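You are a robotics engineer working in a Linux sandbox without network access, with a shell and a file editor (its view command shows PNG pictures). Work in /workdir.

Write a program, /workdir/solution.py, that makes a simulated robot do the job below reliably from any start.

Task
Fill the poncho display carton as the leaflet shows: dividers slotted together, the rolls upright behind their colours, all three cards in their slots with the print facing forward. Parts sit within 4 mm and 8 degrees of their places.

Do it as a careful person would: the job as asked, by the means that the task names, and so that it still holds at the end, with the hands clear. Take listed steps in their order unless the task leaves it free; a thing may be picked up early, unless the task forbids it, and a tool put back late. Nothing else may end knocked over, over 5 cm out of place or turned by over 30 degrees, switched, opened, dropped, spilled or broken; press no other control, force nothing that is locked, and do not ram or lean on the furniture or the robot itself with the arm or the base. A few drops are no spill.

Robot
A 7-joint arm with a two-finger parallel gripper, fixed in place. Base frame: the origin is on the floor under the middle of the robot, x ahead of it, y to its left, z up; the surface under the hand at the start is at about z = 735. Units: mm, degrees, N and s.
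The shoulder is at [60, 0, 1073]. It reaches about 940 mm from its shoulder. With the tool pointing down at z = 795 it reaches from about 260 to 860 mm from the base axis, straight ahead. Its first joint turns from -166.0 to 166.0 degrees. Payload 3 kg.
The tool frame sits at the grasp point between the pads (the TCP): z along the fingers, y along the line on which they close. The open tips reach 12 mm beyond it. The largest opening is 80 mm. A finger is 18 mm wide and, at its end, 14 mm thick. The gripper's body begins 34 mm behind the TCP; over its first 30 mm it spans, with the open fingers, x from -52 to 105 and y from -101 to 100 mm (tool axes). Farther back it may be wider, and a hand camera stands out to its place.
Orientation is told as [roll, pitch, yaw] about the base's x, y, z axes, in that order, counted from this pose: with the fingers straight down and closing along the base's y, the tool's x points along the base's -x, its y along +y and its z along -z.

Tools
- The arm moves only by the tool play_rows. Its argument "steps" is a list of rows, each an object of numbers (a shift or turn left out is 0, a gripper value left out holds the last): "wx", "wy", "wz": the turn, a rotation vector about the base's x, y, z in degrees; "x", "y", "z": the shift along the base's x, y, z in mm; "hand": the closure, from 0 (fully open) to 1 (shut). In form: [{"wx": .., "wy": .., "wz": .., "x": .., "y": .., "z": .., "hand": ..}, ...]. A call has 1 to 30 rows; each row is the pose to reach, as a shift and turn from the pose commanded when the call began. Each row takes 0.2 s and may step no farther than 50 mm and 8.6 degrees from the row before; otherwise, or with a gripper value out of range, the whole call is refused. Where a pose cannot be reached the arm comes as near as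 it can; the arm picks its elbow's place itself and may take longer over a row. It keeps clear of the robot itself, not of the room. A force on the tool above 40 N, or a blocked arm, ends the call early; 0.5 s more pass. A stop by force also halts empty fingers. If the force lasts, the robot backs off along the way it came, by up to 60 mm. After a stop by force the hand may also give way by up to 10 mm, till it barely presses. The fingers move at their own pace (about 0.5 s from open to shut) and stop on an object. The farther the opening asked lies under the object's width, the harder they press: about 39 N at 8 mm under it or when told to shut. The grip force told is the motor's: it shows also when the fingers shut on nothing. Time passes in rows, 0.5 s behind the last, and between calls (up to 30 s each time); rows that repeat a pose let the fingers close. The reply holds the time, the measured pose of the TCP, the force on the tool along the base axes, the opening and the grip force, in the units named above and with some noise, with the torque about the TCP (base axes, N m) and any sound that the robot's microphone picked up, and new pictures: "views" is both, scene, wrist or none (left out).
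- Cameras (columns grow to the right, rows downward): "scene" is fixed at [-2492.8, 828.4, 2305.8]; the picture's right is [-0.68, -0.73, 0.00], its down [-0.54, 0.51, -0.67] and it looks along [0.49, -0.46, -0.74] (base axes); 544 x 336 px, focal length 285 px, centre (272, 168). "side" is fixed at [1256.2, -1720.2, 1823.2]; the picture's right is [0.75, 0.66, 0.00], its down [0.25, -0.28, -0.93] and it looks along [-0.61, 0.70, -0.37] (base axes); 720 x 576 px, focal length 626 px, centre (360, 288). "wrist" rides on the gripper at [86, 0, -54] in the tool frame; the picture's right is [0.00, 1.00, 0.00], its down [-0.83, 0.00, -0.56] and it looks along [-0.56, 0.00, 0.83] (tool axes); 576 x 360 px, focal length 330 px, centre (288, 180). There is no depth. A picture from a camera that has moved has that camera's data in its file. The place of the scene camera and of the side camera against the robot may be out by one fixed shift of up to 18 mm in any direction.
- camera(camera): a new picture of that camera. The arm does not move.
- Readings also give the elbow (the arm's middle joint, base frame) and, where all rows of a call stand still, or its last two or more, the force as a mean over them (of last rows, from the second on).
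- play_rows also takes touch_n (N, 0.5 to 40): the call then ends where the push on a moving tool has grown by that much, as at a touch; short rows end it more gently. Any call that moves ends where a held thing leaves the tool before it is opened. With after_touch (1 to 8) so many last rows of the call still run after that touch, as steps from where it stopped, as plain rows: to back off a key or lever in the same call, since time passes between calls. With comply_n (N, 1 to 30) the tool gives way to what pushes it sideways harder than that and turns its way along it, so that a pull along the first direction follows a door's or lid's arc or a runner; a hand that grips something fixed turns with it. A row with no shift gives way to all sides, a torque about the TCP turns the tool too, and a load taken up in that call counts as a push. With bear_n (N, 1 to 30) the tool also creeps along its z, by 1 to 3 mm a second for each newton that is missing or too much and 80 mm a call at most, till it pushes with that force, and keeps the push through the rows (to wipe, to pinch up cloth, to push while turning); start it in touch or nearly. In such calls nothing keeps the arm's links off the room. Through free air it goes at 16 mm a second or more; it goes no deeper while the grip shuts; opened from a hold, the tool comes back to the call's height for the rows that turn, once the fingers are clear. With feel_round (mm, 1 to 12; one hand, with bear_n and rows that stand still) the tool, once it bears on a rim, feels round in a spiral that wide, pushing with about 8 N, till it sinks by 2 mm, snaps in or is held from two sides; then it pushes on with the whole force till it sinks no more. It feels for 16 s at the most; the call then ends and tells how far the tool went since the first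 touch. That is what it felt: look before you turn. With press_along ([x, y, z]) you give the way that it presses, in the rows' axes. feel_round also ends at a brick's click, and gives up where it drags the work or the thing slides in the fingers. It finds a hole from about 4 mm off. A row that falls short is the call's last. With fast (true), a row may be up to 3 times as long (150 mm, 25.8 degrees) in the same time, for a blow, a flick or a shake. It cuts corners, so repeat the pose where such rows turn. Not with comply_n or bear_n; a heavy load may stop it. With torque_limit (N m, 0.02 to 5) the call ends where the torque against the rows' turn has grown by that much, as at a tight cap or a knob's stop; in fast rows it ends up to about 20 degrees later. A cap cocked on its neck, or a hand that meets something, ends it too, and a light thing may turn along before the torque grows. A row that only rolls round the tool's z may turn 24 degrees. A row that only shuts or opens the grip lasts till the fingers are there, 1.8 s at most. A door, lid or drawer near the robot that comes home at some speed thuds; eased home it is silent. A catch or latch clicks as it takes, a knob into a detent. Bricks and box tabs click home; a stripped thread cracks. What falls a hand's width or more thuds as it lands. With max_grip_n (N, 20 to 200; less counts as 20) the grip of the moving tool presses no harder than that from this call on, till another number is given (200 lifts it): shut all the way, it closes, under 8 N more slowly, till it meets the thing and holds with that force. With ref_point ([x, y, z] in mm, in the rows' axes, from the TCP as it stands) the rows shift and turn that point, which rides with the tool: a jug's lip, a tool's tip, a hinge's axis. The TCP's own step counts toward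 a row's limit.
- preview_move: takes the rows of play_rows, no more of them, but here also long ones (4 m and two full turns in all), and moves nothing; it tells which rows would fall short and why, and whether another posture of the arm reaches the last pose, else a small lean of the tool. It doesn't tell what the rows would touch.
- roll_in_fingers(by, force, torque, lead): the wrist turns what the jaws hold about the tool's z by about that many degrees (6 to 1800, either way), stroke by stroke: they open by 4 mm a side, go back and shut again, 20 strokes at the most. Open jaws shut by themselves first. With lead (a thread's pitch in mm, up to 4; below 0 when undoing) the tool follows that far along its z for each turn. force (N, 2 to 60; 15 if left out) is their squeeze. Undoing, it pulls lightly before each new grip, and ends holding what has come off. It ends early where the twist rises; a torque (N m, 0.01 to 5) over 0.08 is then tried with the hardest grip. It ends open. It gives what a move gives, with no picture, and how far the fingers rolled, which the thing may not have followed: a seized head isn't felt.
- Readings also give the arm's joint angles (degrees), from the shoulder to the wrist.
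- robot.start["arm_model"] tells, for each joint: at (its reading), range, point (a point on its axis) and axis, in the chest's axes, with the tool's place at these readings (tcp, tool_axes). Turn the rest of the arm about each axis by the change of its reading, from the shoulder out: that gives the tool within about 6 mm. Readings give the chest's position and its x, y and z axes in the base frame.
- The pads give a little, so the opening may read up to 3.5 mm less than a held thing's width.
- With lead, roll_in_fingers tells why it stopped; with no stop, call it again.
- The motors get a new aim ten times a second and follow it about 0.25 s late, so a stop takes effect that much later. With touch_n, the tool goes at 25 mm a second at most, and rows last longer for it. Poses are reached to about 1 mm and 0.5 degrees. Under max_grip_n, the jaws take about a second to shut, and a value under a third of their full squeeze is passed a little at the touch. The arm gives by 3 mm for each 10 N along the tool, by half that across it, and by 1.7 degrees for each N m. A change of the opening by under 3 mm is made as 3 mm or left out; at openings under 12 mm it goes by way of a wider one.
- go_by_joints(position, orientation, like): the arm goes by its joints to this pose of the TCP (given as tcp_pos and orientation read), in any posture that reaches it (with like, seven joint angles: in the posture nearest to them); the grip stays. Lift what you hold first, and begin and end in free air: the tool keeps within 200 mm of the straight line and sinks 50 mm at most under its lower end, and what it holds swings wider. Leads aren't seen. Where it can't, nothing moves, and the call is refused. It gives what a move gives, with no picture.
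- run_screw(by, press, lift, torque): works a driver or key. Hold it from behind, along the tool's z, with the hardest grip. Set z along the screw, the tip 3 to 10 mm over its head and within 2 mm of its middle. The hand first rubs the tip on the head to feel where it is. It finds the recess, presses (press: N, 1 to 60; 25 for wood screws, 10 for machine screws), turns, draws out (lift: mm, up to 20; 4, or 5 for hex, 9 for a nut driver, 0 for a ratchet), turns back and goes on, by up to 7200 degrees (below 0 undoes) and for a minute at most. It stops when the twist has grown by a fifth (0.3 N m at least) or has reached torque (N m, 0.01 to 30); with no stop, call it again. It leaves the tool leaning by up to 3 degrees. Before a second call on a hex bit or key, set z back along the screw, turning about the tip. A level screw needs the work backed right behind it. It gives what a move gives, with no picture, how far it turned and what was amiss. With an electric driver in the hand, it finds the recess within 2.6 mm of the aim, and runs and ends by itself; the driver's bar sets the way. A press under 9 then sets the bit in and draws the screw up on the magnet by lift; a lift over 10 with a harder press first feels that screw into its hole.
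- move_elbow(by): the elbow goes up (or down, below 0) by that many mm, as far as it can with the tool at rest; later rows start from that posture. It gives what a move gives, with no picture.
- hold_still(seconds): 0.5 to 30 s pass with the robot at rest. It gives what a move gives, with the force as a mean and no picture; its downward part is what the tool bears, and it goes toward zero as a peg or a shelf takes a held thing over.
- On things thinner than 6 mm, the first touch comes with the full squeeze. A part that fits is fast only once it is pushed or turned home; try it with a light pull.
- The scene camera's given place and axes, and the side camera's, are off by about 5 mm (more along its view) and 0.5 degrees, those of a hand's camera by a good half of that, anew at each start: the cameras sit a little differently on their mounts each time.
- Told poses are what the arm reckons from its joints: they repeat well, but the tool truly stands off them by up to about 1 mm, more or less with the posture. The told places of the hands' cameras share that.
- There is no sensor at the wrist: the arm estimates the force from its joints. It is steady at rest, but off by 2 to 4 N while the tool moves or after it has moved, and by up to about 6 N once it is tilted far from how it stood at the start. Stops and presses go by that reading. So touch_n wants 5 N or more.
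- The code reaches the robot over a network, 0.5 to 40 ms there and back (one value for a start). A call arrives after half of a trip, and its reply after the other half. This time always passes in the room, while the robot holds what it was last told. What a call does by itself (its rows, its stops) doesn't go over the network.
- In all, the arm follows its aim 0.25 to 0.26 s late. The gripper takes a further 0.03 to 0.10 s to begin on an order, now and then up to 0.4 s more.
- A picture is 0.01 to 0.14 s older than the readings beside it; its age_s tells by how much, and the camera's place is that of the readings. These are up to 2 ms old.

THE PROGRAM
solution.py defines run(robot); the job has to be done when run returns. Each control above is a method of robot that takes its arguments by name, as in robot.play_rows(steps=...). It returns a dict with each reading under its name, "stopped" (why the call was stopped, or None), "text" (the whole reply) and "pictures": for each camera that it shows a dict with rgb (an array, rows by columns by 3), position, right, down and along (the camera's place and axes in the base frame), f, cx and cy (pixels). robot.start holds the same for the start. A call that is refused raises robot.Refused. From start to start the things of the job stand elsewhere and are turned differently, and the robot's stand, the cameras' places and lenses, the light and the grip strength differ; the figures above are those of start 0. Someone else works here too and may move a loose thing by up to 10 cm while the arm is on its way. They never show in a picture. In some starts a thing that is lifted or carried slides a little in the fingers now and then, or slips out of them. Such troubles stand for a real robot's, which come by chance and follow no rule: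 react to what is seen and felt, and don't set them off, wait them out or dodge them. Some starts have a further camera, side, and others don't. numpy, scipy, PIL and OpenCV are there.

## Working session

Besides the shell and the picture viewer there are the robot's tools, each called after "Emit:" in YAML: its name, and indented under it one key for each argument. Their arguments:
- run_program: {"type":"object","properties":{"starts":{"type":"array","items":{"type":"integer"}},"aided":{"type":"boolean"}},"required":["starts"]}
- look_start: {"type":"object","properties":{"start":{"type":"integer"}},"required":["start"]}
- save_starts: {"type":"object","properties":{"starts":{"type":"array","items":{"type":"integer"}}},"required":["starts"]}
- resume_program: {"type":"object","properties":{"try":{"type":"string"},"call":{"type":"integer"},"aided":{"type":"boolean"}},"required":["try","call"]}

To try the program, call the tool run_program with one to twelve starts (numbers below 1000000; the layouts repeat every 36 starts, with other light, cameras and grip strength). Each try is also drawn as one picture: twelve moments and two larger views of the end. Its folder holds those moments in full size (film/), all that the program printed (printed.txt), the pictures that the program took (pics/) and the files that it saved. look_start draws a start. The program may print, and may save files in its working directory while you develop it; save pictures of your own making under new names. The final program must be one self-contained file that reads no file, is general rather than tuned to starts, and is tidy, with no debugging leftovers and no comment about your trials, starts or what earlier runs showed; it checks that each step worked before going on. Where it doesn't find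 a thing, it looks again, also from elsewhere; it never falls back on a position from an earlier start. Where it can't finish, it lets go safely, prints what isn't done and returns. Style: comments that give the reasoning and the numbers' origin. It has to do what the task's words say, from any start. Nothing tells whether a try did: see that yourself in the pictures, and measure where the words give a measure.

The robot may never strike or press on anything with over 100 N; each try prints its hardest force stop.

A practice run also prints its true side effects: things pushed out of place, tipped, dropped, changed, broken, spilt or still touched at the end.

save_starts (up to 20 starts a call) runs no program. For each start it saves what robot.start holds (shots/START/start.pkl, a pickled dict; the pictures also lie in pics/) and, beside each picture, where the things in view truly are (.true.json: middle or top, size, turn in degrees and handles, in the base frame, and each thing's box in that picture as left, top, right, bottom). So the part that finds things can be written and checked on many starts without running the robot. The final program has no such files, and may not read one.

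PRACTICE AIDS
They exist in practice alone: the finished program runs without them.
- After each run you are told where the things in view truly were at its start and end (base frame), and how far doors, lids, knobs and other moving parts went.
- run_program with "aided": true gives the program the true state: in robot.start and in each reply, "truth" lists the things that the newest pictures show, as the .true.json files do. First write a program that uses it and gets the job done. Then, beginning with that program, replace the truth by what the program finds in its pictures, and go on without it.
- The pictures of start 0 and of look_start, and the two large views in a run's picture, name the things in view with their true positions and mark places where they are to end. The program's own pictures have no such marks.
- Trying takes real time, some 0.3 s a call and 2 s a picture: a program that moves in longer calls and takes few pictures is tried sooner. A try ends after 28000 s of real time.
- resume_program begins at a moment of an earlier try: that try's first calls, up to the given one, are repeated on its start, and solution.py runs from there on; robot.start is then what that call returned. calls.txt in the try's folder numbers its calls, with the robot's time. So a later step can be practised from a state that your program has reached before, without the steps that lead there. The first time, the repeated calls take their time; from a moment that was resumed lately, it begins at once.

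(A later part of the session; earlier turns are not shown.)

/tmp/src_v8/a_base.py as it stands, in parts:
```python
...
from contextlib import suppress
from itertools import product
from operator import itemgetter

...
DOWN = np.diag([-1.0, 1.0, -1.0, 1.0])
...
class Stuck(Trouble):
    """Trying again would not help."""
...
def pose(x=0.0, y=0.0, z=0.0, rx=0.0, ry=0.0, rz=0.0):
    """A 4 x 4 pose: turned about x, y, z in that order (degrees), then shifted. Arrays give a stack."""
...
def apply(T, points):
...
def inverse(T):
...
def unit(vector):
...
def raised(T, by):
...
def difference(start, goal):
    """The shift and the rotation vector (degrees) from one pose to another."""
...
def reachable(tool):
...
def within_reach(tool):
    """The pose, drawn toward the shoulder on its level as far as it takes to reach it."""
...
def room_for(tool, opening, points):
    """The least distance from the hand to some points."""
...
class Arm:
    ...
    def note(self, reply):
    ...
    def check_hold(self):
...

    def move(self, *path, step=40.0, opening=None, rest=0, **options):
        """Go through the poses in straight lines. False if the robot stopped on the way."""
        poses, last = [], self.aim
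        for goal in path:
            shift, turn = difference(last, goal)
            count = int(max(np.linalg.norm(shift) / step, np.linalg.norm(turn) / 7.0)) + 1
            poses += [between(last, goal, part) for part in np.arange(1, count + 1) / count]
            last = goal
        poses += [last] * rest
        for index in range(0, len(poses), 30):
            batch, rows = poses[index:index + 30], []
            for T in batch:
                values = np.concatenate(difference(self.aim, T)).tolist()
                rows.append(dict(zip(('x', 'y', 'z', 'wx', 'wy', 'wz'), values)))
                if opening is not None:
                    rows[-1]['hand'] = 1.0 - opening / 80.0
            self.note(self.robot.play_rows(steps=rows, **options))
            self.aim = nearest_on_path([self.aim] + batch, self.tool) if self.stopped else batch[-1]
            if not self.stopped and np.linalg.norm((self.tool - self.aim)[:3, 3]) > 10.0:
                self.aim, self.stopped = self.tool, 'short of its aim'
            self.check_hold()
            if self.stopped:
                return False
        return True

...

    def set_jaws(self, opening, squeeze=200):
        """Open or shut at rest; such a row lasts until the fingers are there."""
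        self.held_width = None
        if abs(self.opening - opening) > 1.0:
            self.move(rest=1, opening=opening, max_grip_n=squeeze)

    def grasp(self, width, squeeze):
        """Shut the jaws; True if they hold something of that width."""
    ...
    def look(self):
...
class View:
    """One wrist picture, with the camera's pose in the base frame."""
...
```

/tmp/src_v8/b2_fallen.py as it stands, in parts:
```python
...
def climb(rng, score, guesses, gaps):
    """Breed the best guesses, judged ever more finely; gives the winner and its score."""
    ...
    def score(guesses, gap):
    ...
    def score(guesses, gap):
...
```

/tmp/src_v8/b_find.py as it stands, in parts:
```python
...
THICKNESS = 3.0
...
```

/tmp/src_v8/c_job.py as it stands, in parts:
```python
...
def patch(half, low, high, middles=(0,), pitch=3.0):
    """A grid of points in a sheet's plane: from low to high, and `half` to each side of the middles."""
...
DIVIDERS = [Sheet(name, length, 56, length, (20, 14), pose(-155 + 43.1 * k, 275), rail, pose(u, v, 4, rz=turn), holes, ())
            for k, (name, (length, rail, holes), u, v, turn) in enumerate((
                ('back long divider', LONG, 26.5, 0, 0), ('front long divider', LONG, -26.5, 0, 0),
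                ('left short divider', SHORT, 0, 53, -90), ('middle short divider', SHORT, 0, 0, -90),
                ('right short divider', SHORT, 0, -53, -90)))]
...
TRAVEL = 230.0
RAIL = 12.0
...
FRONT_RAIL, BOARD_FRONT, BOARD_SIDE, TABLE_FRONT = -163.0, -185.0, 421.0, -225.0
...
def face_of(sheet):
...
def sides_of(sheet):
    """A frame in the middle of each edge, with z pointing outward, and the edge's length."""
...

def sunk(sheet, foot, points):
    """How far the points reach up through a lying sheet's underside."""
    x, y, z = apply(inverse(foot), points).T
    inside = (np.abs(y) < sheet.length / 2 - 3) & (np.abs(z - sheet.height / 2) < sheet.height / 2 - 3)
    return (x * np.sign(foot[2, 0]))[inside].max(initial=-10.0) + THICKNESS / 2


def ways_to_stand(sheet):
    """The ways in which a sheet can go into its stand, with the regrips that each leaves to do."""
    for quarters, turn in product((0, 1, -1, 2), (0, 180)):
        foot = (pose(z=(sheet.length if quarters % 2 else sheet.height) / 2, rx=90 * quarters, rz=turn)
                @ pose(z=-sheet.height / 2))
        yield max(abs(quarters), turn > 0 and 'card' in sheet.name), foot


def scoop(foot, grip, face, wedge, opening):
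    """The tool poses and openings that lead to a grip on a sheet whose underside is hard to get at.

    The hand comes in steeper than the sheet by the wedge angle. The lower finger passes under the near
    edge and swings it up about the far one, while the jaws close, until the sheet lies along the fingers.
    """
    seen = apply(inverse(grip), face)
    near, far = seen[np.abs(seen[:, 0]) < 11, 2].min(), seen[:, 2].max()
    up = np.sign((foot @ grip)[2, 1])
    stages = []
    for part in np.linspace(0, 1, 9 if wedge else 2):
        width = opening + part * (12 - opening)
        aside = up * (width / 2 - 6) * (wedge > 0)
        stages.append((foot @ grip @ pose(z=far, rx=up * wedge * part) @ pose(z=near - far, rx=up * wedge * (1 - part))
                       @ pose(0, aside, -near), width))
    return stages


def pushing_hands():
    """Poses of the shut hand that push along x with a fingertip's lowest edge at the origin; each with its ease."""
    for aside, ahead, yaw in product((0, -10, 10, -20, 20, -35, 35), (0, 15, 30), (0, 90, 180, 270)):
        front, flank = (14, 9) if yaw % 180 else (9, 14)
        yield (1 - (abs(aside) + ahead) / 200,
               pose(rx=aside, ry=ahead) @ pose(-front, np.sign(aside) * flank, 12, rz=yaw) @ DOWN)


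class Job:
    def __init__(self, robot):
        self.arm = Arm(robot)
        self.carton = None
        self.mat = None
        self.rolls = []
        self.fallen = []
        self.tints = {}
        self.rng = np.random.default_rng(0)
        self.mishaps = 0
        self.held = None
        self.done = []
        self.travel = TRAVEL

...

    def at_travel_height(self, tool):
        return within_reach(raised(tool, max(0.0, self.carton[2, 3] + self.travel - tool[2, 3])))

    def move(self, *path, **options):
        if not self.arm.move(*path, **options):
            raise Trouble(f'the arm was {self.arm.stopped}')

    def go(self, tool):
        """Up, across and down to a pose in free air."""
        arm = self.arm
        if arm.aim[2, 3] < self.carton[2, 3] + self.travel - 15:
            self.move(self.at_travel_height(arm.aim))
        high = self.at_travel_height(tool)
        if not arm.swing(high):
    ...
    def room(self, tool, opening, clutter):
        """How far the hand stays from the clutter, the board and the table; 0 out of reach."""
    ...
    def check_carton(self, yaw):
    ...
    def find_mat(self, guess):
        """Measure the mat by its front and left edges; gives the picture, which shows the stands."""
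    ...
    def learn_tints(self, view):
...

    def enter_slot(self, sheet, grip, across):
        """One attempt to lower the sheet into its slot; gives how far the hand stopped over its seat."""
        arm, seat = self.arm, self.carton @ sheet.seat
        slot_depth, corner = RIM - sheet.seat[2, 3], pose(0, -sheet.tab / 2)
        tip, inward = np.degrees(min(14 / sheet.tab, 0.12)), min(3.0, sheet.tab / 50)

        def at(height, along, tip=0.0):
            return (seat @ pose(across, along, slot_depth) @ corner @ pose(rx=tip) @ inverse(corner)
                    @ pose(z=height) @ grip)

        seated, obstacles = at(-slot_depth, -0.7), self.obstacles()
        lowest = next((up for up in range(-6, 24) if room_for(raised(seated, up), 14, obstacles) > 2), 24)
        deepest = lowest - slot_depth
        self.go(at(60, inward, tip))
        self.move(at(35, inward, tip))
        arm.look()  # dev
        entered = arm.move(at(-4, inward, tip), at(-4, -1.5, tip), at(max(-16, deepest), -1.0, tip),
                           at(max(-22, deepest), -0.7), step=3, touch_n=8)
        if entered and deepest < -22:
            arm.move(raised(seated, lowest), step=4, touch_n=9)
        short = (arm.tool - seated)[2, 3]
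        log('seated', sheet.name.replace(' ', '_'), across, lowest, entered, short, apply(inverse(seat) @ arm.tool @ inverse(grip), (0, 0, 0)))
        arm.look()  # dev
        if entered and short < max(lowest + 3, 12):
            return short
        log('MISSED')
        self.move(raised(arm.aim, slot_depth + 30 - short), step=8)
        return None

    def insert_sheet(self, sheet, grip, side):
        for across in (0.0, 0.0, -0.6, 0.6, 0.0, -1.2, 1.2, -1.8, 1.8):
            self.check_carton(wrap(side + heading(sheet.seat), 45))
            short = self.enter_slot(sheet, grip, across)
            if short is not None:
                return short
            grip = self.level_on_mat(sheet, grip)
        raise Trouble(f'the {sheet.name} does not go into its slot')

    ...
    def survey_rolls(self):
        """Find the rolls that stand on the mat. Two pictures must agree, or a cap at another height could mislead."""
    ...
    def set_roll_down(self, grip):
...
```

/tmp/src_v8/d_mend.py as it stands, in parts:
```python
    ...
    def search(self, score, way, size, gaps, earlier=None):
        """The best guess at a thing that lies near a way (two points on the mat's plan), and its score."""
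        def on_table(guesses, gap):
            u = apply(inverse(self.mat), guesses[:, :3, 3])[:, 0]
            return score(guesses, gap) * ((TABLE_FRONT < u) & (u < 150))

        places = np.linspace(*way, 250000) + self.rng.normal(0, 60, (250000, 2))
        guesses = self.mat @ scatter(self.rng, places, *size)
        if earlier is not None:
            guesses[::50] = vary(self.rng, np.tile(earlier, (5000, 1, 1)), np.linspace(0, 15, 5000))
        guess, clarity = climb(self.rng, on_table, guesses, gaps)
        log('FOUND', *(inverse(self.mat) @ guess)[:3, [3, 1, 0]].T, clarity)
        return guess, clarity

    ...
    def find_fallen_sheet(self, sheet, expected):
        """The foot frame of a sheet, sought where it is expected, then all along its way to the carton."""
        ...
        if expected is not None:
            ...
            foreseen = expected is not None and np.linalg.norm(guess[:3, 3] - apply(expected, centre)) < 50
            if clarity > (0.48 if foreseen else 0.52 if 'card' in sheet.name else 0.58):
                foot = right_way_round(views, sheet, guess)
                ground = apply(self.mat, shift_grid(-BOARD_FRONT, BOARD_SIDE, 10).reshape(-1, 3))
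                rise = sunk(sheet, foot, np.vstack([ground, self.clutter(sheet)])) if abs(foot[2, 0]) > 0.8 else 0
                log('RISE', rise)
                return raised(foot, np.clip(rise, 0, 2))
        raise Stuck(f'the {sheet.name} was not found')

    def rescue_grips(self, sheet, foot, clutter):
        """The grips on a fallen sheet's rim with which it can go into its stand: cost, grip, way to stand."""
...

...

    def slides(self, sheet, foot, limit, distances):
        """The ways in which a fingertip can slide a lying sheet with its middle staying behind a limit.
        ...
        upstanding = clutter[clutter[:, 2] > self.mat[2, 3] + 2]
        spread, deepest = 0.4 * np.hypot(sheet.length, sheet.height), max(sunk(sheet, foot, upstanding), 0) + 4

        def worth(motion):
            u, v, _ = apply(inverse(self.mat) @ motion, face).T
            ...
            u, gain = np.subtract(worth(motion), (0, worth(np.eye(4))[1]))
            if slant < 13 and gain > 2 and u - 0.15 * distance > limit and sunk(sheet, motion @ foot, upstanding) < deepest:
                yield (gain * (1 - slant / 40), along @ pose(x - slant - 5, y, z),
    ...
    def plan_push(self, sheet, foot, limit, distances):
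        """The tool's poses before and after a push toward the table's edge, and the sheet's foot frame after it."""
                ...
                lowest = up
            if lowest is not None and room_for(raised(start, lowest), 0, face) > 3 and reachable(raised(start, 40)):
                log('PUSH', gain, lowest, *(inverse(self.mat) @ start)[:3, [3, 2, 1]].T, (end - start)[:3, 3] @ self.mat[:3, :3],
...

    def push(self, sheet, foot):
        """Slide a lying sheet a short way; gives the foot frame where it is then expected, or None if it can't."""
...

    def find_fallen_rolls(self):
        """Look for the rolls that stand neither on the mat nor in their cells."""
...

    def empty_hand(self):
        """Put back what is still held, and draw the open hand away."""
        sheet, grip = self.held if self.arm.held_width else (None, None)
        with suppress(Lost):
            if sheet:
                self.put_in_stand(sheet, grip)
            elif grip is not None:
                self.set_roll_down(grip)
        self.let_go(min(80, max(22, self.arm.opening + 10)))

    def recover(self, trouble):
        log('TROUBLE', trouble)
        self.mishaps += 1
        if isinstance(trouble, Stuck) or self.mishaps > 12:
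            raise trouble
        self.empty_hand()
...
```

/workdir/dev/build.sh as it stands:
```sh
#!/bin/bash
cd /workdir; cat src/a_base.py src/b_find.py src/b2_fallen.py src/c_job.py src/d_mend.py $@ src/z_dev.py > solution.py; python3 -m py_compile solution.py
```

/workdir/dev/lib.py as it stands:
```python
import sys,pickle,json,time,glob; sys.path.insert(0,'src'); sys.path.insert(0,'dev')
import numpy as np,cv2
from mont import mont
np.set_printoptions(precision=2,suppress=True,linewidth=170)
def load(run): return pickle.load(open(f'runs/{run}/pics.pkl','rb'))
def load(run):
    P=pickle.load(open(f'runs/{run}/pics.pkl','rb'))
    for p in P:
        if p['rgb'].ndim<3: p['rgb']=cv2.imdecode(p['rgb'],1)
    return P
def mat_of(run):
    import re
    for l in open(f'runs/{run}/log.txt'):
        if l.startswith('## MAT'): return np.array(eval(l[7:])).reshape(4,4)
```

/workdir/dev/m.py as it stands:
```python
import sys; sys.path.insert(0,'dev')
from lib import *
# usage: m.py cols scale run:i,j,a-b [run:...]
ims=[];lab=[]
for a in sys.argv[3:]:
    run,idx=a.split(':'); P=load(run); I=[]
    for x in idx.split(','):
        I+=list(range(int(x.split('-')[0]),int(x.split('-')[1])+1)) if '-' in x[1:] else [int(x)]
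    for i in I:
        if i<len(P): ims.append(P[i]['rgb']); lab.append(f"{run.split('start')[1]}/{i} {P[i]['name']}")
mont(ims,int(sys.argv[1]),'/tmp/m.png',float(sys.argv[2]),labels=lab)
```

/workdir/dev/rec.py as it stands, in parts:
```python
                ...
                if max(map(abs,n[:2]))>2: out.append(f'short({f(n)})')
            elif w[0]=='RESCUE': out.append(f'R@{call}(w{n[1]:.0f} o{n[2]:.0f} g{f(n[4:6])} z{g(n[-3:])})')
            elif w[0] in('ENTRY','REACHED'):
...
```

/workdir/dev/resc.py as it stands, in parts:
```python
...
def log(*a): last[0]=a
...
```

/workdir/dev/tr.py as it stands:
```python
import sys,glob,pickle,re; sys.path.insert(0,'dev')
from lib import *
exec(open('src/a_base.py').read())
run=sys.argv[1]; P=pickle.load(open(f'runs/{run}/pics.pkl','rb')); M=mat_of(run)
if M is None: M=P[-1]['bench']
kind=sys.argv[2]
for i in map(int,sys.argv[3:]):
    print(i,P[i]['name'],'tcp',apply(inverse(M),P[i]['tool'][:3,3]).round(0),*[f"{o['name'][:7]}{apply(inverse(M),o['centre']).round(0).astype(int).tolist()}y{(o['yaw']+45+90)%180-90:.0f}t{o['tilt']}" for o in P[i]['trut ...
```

```bash
cd /workdir; python3 - <<'E'
import re
def sub(f, a, b, n=1):
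    s=open(f).read(); assert s.count(a)>=1, (f,a); open(f,'w').write(s.replace(a,b,n))
def between(f, a, b, new):
    s=open(f).read(); i=s.index(a); j=s.index(b,i+1) if b else len(s); open(f,'w').write(s[:i]+new+s[j:])
A,C,D='src/a_base.py','src/c_job.py','src/d_mend.py'
sub(A,"from itertools import product\n","from functools import partial\nfrom itertools import product\n")
sub(A,"    def set_jaws(self",'''    def bear_down(self, shift):
        """Go sideways by a little while pressing down; gives how far the tool sank."""
        before = self.tool
        self.note(self.robot.play_rows(steps=[{'x': float(shift[0]), 'y': float(shift[1])}] * 2,
                                       bear_n=8, press_along=[0, 0, -1]))
        self.aim = self.tool
        self.check_hold()
        return (before - self.tool)[2, 3]

    def set_jaws(self''')
between(C,"def sunk(","def ways_to_stand",'''def heights_over(sheet, foot, points):
    """How high the points within a lying sheet's outline stand over its underside."""
    x, y, z = apply(inverse(foot), points).T
    inside = (np.abs(y) < sheet.length / 2 - 3) & (np.abs(z - sheet.height / 2) < sheet.height / 2 - 3)
    return x[inside] * np.sign(foot[2, 0]) + THICKNESS / 2


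def bite(sheet, grip):
    """The share of a pad's face that lies on the sheet."""
    _, y, z = apply(grip @ pose(rz=90), patch(9, -8, 12, pitch=2)).T
    return np.mean((np.abs(y) < np.where(z > 30, sheet.length, sheet.tab) / 2) & (z > 0) & (z < sheet.height))


''')
between(C,"def scoop(","def pushing_hands",'''def scoop(foot, grip, face, wedge, opening):
    """The tool poses and openings that lead to a grip on a sheet whose underside is hard to get at.

    The hand comes in steeper than the sheet by the wedge angle. The lower finger passes under the near
    edge and swings it up about the far one until the sheet lies along the fingers. The jaws close as fast
    as the edge rises and pinch it while it is still askew, before it can slide off the finger.
    Each stage is the tool's pose, the opening there, and whether the jaws are to pinch.
    """
    seen = apply(inverse(grip), face)
    near, far = seen[np.abs(seen[:, 0]) < 11, 2].min(), seen[:, 2].max()
    up = np.sign((foot @ grip)[2, 1])
    for part in np.linspace(0, 1, 7):
        swung, askew = wedge * part, wedge * (1 - part)
        pinched = THICKNESS + (12 - near) * np.tan(np.radians(askew))
        width = min(opening - 2 * (far - near) * np.sin(np.radians(swung)), opening * (1 - part))
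        width = max(width, pinched) if part else opening
        aside = up * (width - (THICKNESS if part else 12)) / 2 * (wedge > 0)
        yield (foot @ grip @ pose(z=far, rx=up * swung) @ pose(z=near - far, rx=up * askew) @ pose(0, aside, -near),
               width, width <= max(pinched, 12))


''')
between(C,"    def at_travel_height","    def move(self",'''    def at_travel_height(self, tool):
        """The pose lifted for travel. A hand that points ahead has to dip, or the wrist can't follow."""
        axis = np.cross(tool[:3, 2], (0, 0, -1))
        lean = np.degrees(np.arccos(np.clip(-tool[2, 2], -1, 1)))
        options = []
        for dip in np.arange(0, max(lean - 31, 1), 5):
            dipped = tool.copy()
            dipped[:3, :3] = Rotation.from_rotvec(dip * unit(axis + 1e-9), degrees=True).as_matrix() @ tool[:3, :3]
            height = self.carton[2, 3] + self.travel + 3.5 * dip
            options.append(within_reach(raised(dipped, max(0.0, height - tool[2, 3]))))
        return next(filter(reachable, options), options[0])

''')
sub(C,"        self.held = None\n","        self.held = None\n        self.tried = []\n")
sub(C,"    def enter_slot(self, sheet, grip, across):","    def enter_slot(self, sheet, grip, across, aside):")
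sub(C,"seat @ pose(across, along, slot_depth)","seat @ pose(across, aside + along, slot_depth)")
sub(C,"        for across in (0.0, 0.0, -0.6, 0.6, 0.0, -1.2, 1.2, -1.8, 1.8):\n",
 "        for across, aside in ((0, 0), (0, 0), (-0.6, -1.5), (0.6, 1.5), (0, -2.5), (-1.2, 0), (1.2, 0), (0, 2.5),\n                              (-0.6, 1.5), (0.6, -1.5), (-1.8, 0), (1.8, 0)):\n")
sub(C,"self.enter_slot(sheet, grip, across)","self.enter_slot(sheet, grip, across, aside)")

between(D,"        def on_table(guesses","        places = np.linspace",'''        def at_rest(guesses, gap):
            seen = inverse(self.mat) @ guesses
            u, v, z = (seen[:, :3, 3] - (seen[:, :3, 1:3] * np.sign(seen[:, 2:3, 1:3])) @ size / 2).T
            borne = ((np.abs(seen[:, 2, 0]) > 0.9) | ((z < 16 + gap) & (u > TABLE_FRONT))
                     | ((np.abs(u) < 100) & (np.abs(v) < 125)))
            return score(guesses, gap) * (borne & (TABLE_FRONT < seen[:, 0, 3]) & (seen[:, 0, 3] < 150))

''')
sub(D,"climb(self.rng, on_table,","climb(self.rng, at_rest,")
sub(D,"else 0.52 if 'card' in sheet.name else 0.58)","else 0.52 if 'card' in sheet.name else 0.56)")
between(D,"                rise = sunk(","        raise Stuck(f'the {sheet.name} was not found')",'''                sunk = heights_over(sheet, foot, np.vstack([ground, self.clutter(sheet)])).max(initial=0.0)
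                return raised(foot, min(sunk, 2) * (abs(foot[2, 0]) > 0.8))
''')
between(D,"    def rescue_grips","    def slides(",'''    def untried(self, tool):
        return all(np.linalg.norm((tool - other)[:3, 3]) > 8 or tool[:3, 2] @ other[:3, 2] < 0.95 for other in self.tried)

    def rescue_grips(self, sheet, foot, clutter, least_bite):
        """The grips on a fallen sheet's rim with which it can go into its stand: cost, grip, way to stand."""
        face, stand = face_of(sheet), self.mat @ sheet.stand
        for (side, length), depth in product(sides_of(sheet), (12, 5, -2)):
            for along, angle, turn in product(np.linspace(8 - length / 2, length / 2 - 8, length // 16 + 1),
                                              range(-60, 61, 15), (90, -90)):
                grip = side @ pose(0, along, -depth, rx=angle) @ pose(rz=turn) @ DOWN
                if (foot @ grip)[2, 2] > 0.4 or bite(sheet, grip) < least_bite or room_for(grip, 20, face) < 5:
                    continue
                for regrips, standing in ways_to_stand(sheet):
                    tool = stand @ standing @ grip
                    if tool[2, 2] < -0.2 and self.room(tool, 14, clutter) > 3 and reachable(raised(tool, 45)):
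                        yield 40 * regrips + 20 * tool[2, 2] + abs(grip[1, 3]) / 10 - 120 * bite(sheet, grip), grip, standing
                        break

    def plan_rescue(self, sheet, foot, wedges, least_bite):
        """The stages that pick a fallen sheet up, the grip, and how it goes into its stand."""
        face, clutter = face_of(sheet), self.clutter(sheet)
        options = [(cost + wedge + opening / 20, wedge, opening, grip, standing)
                   for cost, grip, standing in self.rescue_grips(sheet, foot, clutter, least_bite)
                   for wedge in wedges for opening in (16, 26, 50, 80)]
        for cost, wedge, opening, grip, standing in sorted(options, key=first):
            entry = next(scoop(foot, grip, face, wedge, opening))[0]
            if (self.untried(entry) and all(self.room(tool, opening, clutter) > 2 for tool in (entry, entry @ pose(z=-30)))
                    and room_for(entry, opening, apply(foot, face)) > 3):
                stages = list(scoop(foot, grip, face, wedge, opening))
                if all(self.room(tool, width, clutter) > 1 for tool, width, _ in stages) and reachable(raised(stages[-1][0], 40)):
                    log('RESCUE', cost, wedge, opening, grip[:3, 3], 100 * bite(sheet, grip), grip[:3, 2], standing[:3, 2], entry[:3, 2] @ self.mat[:3, :3])
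                    return stages, grip, standing
        return None

''')
between(D,"        spread, deepest =","        def worth(",'''        spread = 0.4 * np.hypot(sheet.length, sheet.height)

        def clashes(frame):
            return np.sum(np.abs(heights_over(sheet, frame, upstanding) - 10) < 6)

''')
sub(D,"sunk(sheet, motion @ foot, upstanding) < deepest:","clashes(motion @ foot) <= clashes(foot):")
sub(D,"            if lowest is not None and room_for(raised(start, lowest), 0, face) > 3 and reachable(raised(start, 40)):",
      "            if (lowest is not None and room_for(raised(start, lowest), 0, face) > 3 and reachable(raised(start, 40))\n                    and self.untried(raised(start, lowest))):")
between(D,"    def push(self","    def find_fallen_rolls",'''    def push(self, sheet, foot, limit, distances):
        """Slide a lying sheet a short way; gives the foot frame where it is then expected, or None if it can't."""
        arm, plan = self.arm, self.plan_push(sheet, foot, limit, distances)
        if plan is None:
            return None
        start, end, after = plan
        self.tried.append(start)
        arm.set_jaws(0, 20)
        self.go(raised(start, 25))
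        self.move(raised(start, 6), step=8, touch_n=10)
        touched = not arm.move(raised(start, -3), step=1.5, touch_n=6)
        up = max((arm.tool - start)[2, 3] + 1.0, -1.0) if touched else 0.0
        log('PUSHING', touched, (arm.tool - start)[2, 3])
        self.move(raised(start, up))
        if not arm.move(raised(end, up), step=4, touch_n=7):
            arm.move(raised(arm.aim, 1.5), raised(end, up + 1.5), step=4, touch_n=6)
        log('PUSHED', (arm.tool - end)[:3, 3] @ self.mat[:3, :3])
        arm.look()  # dev
        self.move(pose(*(-4 * unit((end - start)[:3, 3]))) @ arm.aim, raised(arm.aim, 40), step=12)
        return after

    def pick_up(self, stages):
        arm = self.arm
        entry, opening, _ = stages[0]
        arm.set_jaws(opening)
        self.go(within_reach(raised(entry @ pose(z=-40), 30)))
        if arm.move(entry @ pose(z=-40), touch_n=10):
            arm.move(entry, step=4, touch_n=8)
        log('ENTRY', difference(entry, arm.tool)[0])
        arm.look()  # dev
        if (np.linalg.norm((arm.tool - entry)[:3, 3]) < 4
                and all(arm.move(tool, opening=width * (not pinch), max_grip_n=20, touch_n=20) for tool, width, pinch in stages[1:])
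                and arm.grasp(THICKNESS, 40)):
            return True
        log('SCOOP MISSED')
        arm.look()  # dev
        self.tried.append(entry)
        arm.set_jaws(max(arm.opening + 6, 16))
        self.move(arm.aim @ pose(z=-30), step=8)
        return False

    def put_in_stand(self, sheet, grip):
        """Set the held sheet on the near rail of its stand and slide it across until it sinks into the gap."""
        arm, stand = self.arm, self.mat @ sheet.stand
        for beside in (-5, -8, -3):
            on_rail = stand @ pose(beside, z=RAIL) @ grip
            self.go(raised(on_rail, 35))
            arm.move(raised(on_rail, -RAIL), step=3, touch_n=10)
            log('levelled', (arm.tool - on_rail)[2, 3])
            found = any(arm.bear_down(0.7 * stand[:3, 0]) > 2.5 for _ in range(16))
            arm.bear_down((0, 0))
            log('STAND', beside + (inverse(stand) @ arm.tool @ inverse(on_rail) @ stand)[0, 3], RAIL + (arm.tool - on_rail)[2, 3])
            if found or (arm.tool - on_rail)[2, 3] < 3 - RAIL:
                break
        arm.set_jaws(14)
        self.move(arm.aim @ pose(z=-40), step=12)

    def rescue(self, sheet, foot, wedges, least_bite):
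        """Bring a sheet toward its stand; gives the foot frame where it is then expected, or None if it can't."""
        plan = self.plan_rescue(sheet, foot, wedges, least_bite)
        if plan is None:
            return None
        stages, grip, standing = plan
        if not self.pick_up(stages):
            return foot
        face = apply(inverse(grip), face_of(sheet))
        hang = max(np.max(-face @ tool[2, :3]) for tool in (self.arm.aim, standing @ grip))
        self.travel = max(TRAVEL, 180 + hang)
        self.held = sheet, standing @ grip
        self.move(raised(self.arm.aim, 40), step=8)
        self.arm.look()  # dev
        self.put_in_stand(sheet, standing @ grip)
        return self.mat @ sheet.stand @ standing

    def restand(self, sheet):
        """Find a sheet that is not where it should be, and bring it back into its stand."""
        expected = None
        for _ in range(24):
            self.travel = TRAVEL + 30
            self.check_carton(0)
            with suppress(Trouble):
                self.find_mat(self.mat)
            foot = self.find_fallen_sheet(sheet, expected)
            off = inverse(self.mat @ sheet.stand) @ foot
            log('OFF', off[:3, 3], off[0, 0], off[2, 2])
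            if (np.all(np.abs(off[:3, 3]) < (5, 22, 4)) and off[2, 2] > 0.98
                    and (off[0, 0] > 0 or 'divider' in sheet.name)):
                return
            u, _, z = apply(inverse(self.mat) @ foot, (0, 0, sheet.height / 2))
            remedies = [partial(self.rescue, sheet, foot, (0, 15, 30, 45), 0.8),
                        partial(self.rescue, sheet, foot, (0, 15, 30, 45, 55), 0.4),
                        partial(self.push, sheet, foot, max(u - 24, TABLE_FRONT + 10), (25, 12))]
            remedies.insert(1 if z < 16 else 2, partial(self.push, sheet, foot, FRONT_RAIL + 5 if z > 5 else BOARD_FRONT + 6,
                                                        (50, 25, 12)))
            for remedy in remedies:
                expected = remedy()
                if expected is not None:
                    break
            else:
                raise Stuck(f'the {sheet.name} lies where the fingers can neither get under it nor push it')
        raise Stuck(f'the {sheet.name} could not be brought back into its stand')

''')
between(D,"    def empty_hand","    def recover",'''    def empty_hand(self):
        """Put back what is still held, or else set it down where it is, and draw the open hand away."""
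        arm = self.arm
        with suppress(Trouble):
            if arm.held_width:
                sheet, grip = self.held
                self.put_in_stand(sheet, grip) if sheet else self.set_roll_down(grip)
        with suppress(Trouble):
            if arm.held_width:
                arm.move(raised(arm.aim, -400), touch_n=8)
        arm.set_jaws(np.clip(arm.opening + 10, 22, 80))
        arm.move(within_reach(arm.aim @ pose(z=-40)), step=12, touch_n=15)
        self.travel = TRAVEL

''')
sub('dev/rec.py',"g{f(n[4:6])} z","g{f(n[4:6])} b{n[6]:.0f} z")
E
cat > dev/x_res.py <<'E'


CASES = {'023_start134': (1, 1), '023_start137': (0, 0), '023_start133': (2, 2), '023_start135': (1, 1), '023_start130': (0, 0), '023_start128': (2, 2), '023_start136': (0, 0)}


def do(self):
    import pickle as pk, re
    t, p = self.arm.robot.start['time_s'], np.array(self.arm.robot.start['tcp_pos'])
    for run, (k, done) in CASES.items():
        P = pk.load(open(f'/workdir/runs/{run}/pics.pkl', 'rb'))
        hit = [q for q in P if np.linalg.norm(q['tool'][:3, 3] - p) < 0.5]
        if hit: break
    text = open(f'/workdir/runs/{run}/log.txt').read()
    self.mat = np.array(eval(re.search(r'## MAT (\[.*\])', text).group(1))).reshape(4, 4)
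    log('MAT', list(map(float, self.mat.ravel())))
    self.arm.mount, self.carton = hit[0]['mount'], hit[0]['bench']
    q = dict(next(q for q in P if 'find_mat' in q['who'])); q['rgb'] = cv2.imdecode(q['rgb'], 1)
    self.learn_tints(View(q, q['tool'], q['mount'])); del P
    self.survey_rolls(); self.done = [s.name for s in DIVIDERS[:done]]
    self.restand(DIVIDERS[k])
Job.do = do
E
dev/build.sh dev/x_res.py; sed -i 's/^cases=/from functools import partial\ncases=/' dev/resc.py; grep -n "PIC" runs/023_start130/log.txt | sed -n '40,47p' | cut -c1-90; for s in 130 136; do python3 dev/rec.py 023_start$s | cut -c1-400; done; grep "^\(71\|94\|294\|111\) " runs/023_start13[3457]/log.txt | cut -c1-120 | grep PIC
```

```text
155:125 t=286.0 fit_sheets/restand/pick_up/look  p=[-44.59 327.25  33.89] F=[-0.4, 1.5, -0
164:134 t=294.8 fit_sheets/restand/pick_up/look  p=[-84.27 321.29  54.99] F=[4.3, 1.5, -16
172:141 t=316.2 fit_sheets/restand/find_fallen_sheet/views_round/look  p=[-112.31  402.08 
174:143 t=319.0 fit_sheets/restand/find_fallen_sheet/views_round/look  p=[-176.73  291.21 
176:145 t=322.2 fit_sheets/restand/find_fallen_sheet/views_round/look  p=[-81.32 252.76 30
178:147 t=326.2 fit_sheets/restand/find_fallen_sheet/views_round/look  p=[-48.76 163.34 28
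180:149 t=329.9 fit_sheets/restand/find_fallen_sheet/views_round/look  p=[ 36.57 264.85 28
190:154 t=364.5 fit_sheets/restand/pick_up/look  p=[-90.62 279.36  89.89] F=[0.5, 1.9, -0.
023_start130 159 =bl0 =fl0 
  DROP ls@84 F32(-50,290,27|0,-1,0|-.6,0,.8)0.65 F37(-50,290,27|0,-1,0|.6,0,-.8)0.68 R@118(w45 o50 g-38,44 b0 z-.1,-.2,-1) SCOOP MISSED F45(-98,286,34|.1,-1,0|-.8,-.1,.6)0.76 R@149(w15 o50 g-8,44 b0 z-.3,0,-.9) ENTRY(6,6,25) T@157[the arm was short of its aim] !!<run_path>.Trouble: the arm was short of its aim !!During handling of the above exception, another exception occurred: !!<run_path>.Troub
023_start136 155 
  DROP bl@34 F22(-187,277,2|0,1,0|.4,0,-.9)0.64 F27(-188,277,1|0,1,0|.5,0,-.9)0.68 P@68(-30,-0) F33(-194,277,-2|0,-1,0|.3,0,-1)0.57 F38(-194,277,-2|0,1,0|.3,0,-.9)0.60 P@99(-30,0) F44(-196,276,-2|.1,1,0|.2,0,-1)0.58 F49(-196,277,-3|.1,1,0|.2,0,-1)0.61 P@130(-30,-0) F55(-208,278,-5|-.2,-1,-.1|.3,0,-.9)0.68 R@151(w0 o16 g-102,51 b0 z.9,-.2,.3) REFUSED T@153[the arm was short of its aim] !!<run_path>
```

```bash
cd /workdir; sed -i "s/'023_start130': (0, 0)/'023_start130': (2, 2)/" dev/x_res.py; dev/build.sh dev/x_res.py
```

```text
(no output)
```

Emit:
resume_program:
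  try: "023_start134"
  call: 111
  aided: true

```text
start 134: the program ran to its end; ended at 754 s after 196 calls; force stops 0; side effects: poncho carton is still touched; picture: runs/026_start134/film.png
truly, at the start (base frame, mm): long divider middle [95.0, 484.0, 774.0], turned -45.0 degrees; long divider middle [126.0, 515.0, 774.0], turned -45.0 degrees; short divider middle [156.0, 545.0, 774.0], turned -45.0 degrees; short divider middle [187.0, 576.0, 774.0], turned -45.0 degrees; short divider middle [217.0, 606.0, 774.0], turned -45.0 degrees; yellow poncho roll middle [549.0, 48.0, 796.0], turned -36.0 degrees; yellow poncho roll middle [607.0, 222.0, 796.0], turned -51.0 degrees; yellow poncho roll middle [433.0, 164.0, 796.0], turned -70.0 degrees; red poncho roll middle [607.0, 106.0, 796.0], turned -35.0 degrees; red poncho roll middle [681.0, 281.0, 796.0], turned -52.0 degrees; red poncho roll middle [491.0, 222.0, 796.0], turned -69.0 degrees; blue poncho roll middle [665.0, 164.0, 796.0], turned -34.0 degrees; blue poncho roll middle [491.0, 106.0, 796.0], turned -53.0 degrees; blue poncho roll middle [549.0, 280.0, 796.0], turned -68.0 degrees; green poncho roll middle [723.0, 222.0, 796.0], turned -33.0 degrees; green poncho roll middle [549.0, 164.0, 796.0], turned -52.0 degrees
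truly, at the end (base frame, mm): long divider middle [435.0, 404.0, 778.0], turned -44.0 degrees; long divider middle [402.0, 379.0, 783.0], turned -44.0 degrees; short divider middle [156.0, 545.0, 774.0], turned -45.0 degrees; short divider middle [187.0, 576.0, 774.0], turned -45.0 degrees; short divider middle [217.0, 606.0, 774.0], turned -45.0 degrees; yellow poncho roll middle [549.0, 48.0, 796.0], turned -36.0 degrees; yellow poncho roll middle [607.0, 222.0, 796.0], turned -51.0 degrees; yellow poncho roll middle [433.0, 164.0, 796.0], turned -70.0 degrees; red poncho roll middle [607.0, 106.0, 796.0], turned -35.0 degrees; red poncho roll middle [681.0, 281.0, 796.0], turned -52.0 degrees; red poncho roll middle [491.0, 222.0, 796.0], turned -69.0 degrees; blue poncho roll middle [665.0, 164.0, 796.0], turned -34.0 degrees; blue poncho roll middle [491.0, 106.0, 796.0], turned -53.0 degrees; blue poncho roll middle [549.0, 280.0, 796.0], turned -68.0 degrees; green poncho roll middle [723.0, 222.0, 796.0], turned -33.0 degrees; green poncho roll middle [549.0, 164.0, 796.0], turned -52.0 degrees
nk.py", line 53, in _answer
Refused: -0.07250000000000001 is not a number from 0 to 1
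```

Emit:
resume_program:
  try: "023_start137"
  call: 71
  aided: true

```text
start 137: the program ran to its end; ended at 554 s after 184 calls; force stops 0; side effects: none; picture: runs/027_start137/film.png
truly, at the start (base frame, mm): long divider middle [95.0, 555.0, 774.0], turned -45.0 degrees; long divider middle [126.0, 585.0, 774.0], turned -45.0 degrees; short divider middle [156.0, 616.0, 774.0], turned -45.0 degrees; short divider middle [187.0, 646.0, 774.0], turned -45.0 degrees; short divider middle [217.0, 677.0, 774.0], turned -45.0 degrees; yellow poncho roll middle [549.0, 119.0, 796.0], turned -36.0 degrees; yellow poncho roll middle [607.0, 293.0, 796.0], turned -51.0 degrees; yellow poncho roll middle [433.0, 235.0, 796.0], turned -70.0 degrees; red poncho roll middle [607.0, 177.0, 796.0], turned -35.0 degrees; red poncho roll middle [665.0, 351.0, 796.0], turned -50.0 degrees; red poncho roll middle [491.0, 293.0, 796.0], turned -69.0 degrees; blue poncho roll middle [665.0, 235.0, 796.0], turned -34.0 degrees; blue poncho roll middle [491.0, 177.0, 796.0], turned -53.0 degrees; blue poncho roll middle [549.0, 351.0, 796.0], turned -68.0 degrees; green poncho roll middle [733.0, 291.0, 796.0], turned 24.0 degrees; green poncho roll middle [549.0, 235.0, 796.0], turned -52.0 degrees
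truly, at the end (base frame, mm): long divider middle [98.0, 552.0, 774.0], turned 135.0 degrees; long divider middle [127.0, 587.0, 774.0], turned -45.0 degrees; short divider middle [156.0, 616.0, 774.0], turned -45.0 degrees; short divider middle [187.0, 646.0, 774.0], turned -45.0 degrees; short divider middle [217.0, 677.0, 774.0], turned -45.0 degrees; yellow poncho roll middle [549.0, 119.0, 796.0], turned -36.0 degrees; yellow poncho roll middle [607.0, 293.0, 796.0], turned -51.0 degrees; yellow poncho roll middle [433.0, 235.0, 796.0], turned -70.0 degrees; red poncho roll middle [607.0, 177.0, 796.0], turned -35.0 degrees; red poncho roll middle [665.0, 351.0, 796.0], turned -50.0 degrees; red poncho roll middle [491.0, 293.0, 796.0], turned -69.0 degrees; blue poncho roll middle [665.0, 235.0, 796.0], turned -34.0 degrees; blue poncho roll middle [491.0, 177.0, 796.0], turned -53.0 degrees; blue poncho roll middle [549.0, 351.0, 796.0], turned -68.0 degrees; green poncho roll middle [733.0, 291.0, 796.0], turned 24.0 degrees; green poncho roll middle [549.0, 235.0, 796.0], turned -52.0 degrees
```

```bash
cd /workdir; ls runs | tail -2; python3 dev/rec.py 026 027 | cut -c1-1500
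```

```text
026_start134
027_start137
026_start134 195 F8(-11,35,41|0,.9,.3|0,.3,-.9)0.65 F13(-12,35,41|0,-.9,-.3|0,.3,-.9)0.71 R@29(w45 o80 g-98,21 b100 z-.4,-.3,-.9) SCOOP MISSED F22(-16,9,37|0,-1,-.3|0,-.3,1)0.80 R@60(w45 o80 g106,35 b85 z-.3,-.4,-.8) SCOOP MISSED CARTON MOVED F34(-17,1,37|0,-1,-.3|0,.3,-1)0.74 R@98(w45 o50 g-106,21 b85 z.3,-.4,-.8) SCOOP MISSED CARTON MOVED F46(-14,-17,36|0,-.9,-.3|0,.3,-.9)0.67 R@137(w55 o50 g112,35 b48 z.3,-.2,-.9) ENTRY(-4,-0,9) SCOOP MISSED F55(-15,-16,36|0,-.9,-.3|0,.3,-.9)0.65 R@163(w55 o50 g-112,21 b50 z.4,-.1,-.9) ENTRY(-6,-3,13) SCOOP MISSED F64(-14,-17,36|0,-.9,-.3|0,-.3,.9)0.63 R@189(w55 o80 g112,21 b50 z.4,-.1,-.9) ENTRY(-5,-3,13) SCOOP MISSED !!Refused: -0.07250000000000001 is not a number from 0 to 1
027_start137 184 F8(-23,26,39|0,-.9,-.3|0,.3,-.9)0.58 F13(-24,27,39|0,-.9,-.3|0,-.3,.9)0.67 R@29(w45 o50 g-98,21 b100 z-.1,-.5,-.9) L-4 S3:8 L-4 S0:8 L-4 S6:8 F22(-56,276,56|1,0,0|0,0,-1)0.54 F27(-56,276,56|-1,0,0|0,0,-1)0.61 R@135(w30 o80 g-87,44 b100 z.2,-.8,-.5) L-0 S1:1 F36(-156,271,28|0,1,0|1,0,0)0.70
```

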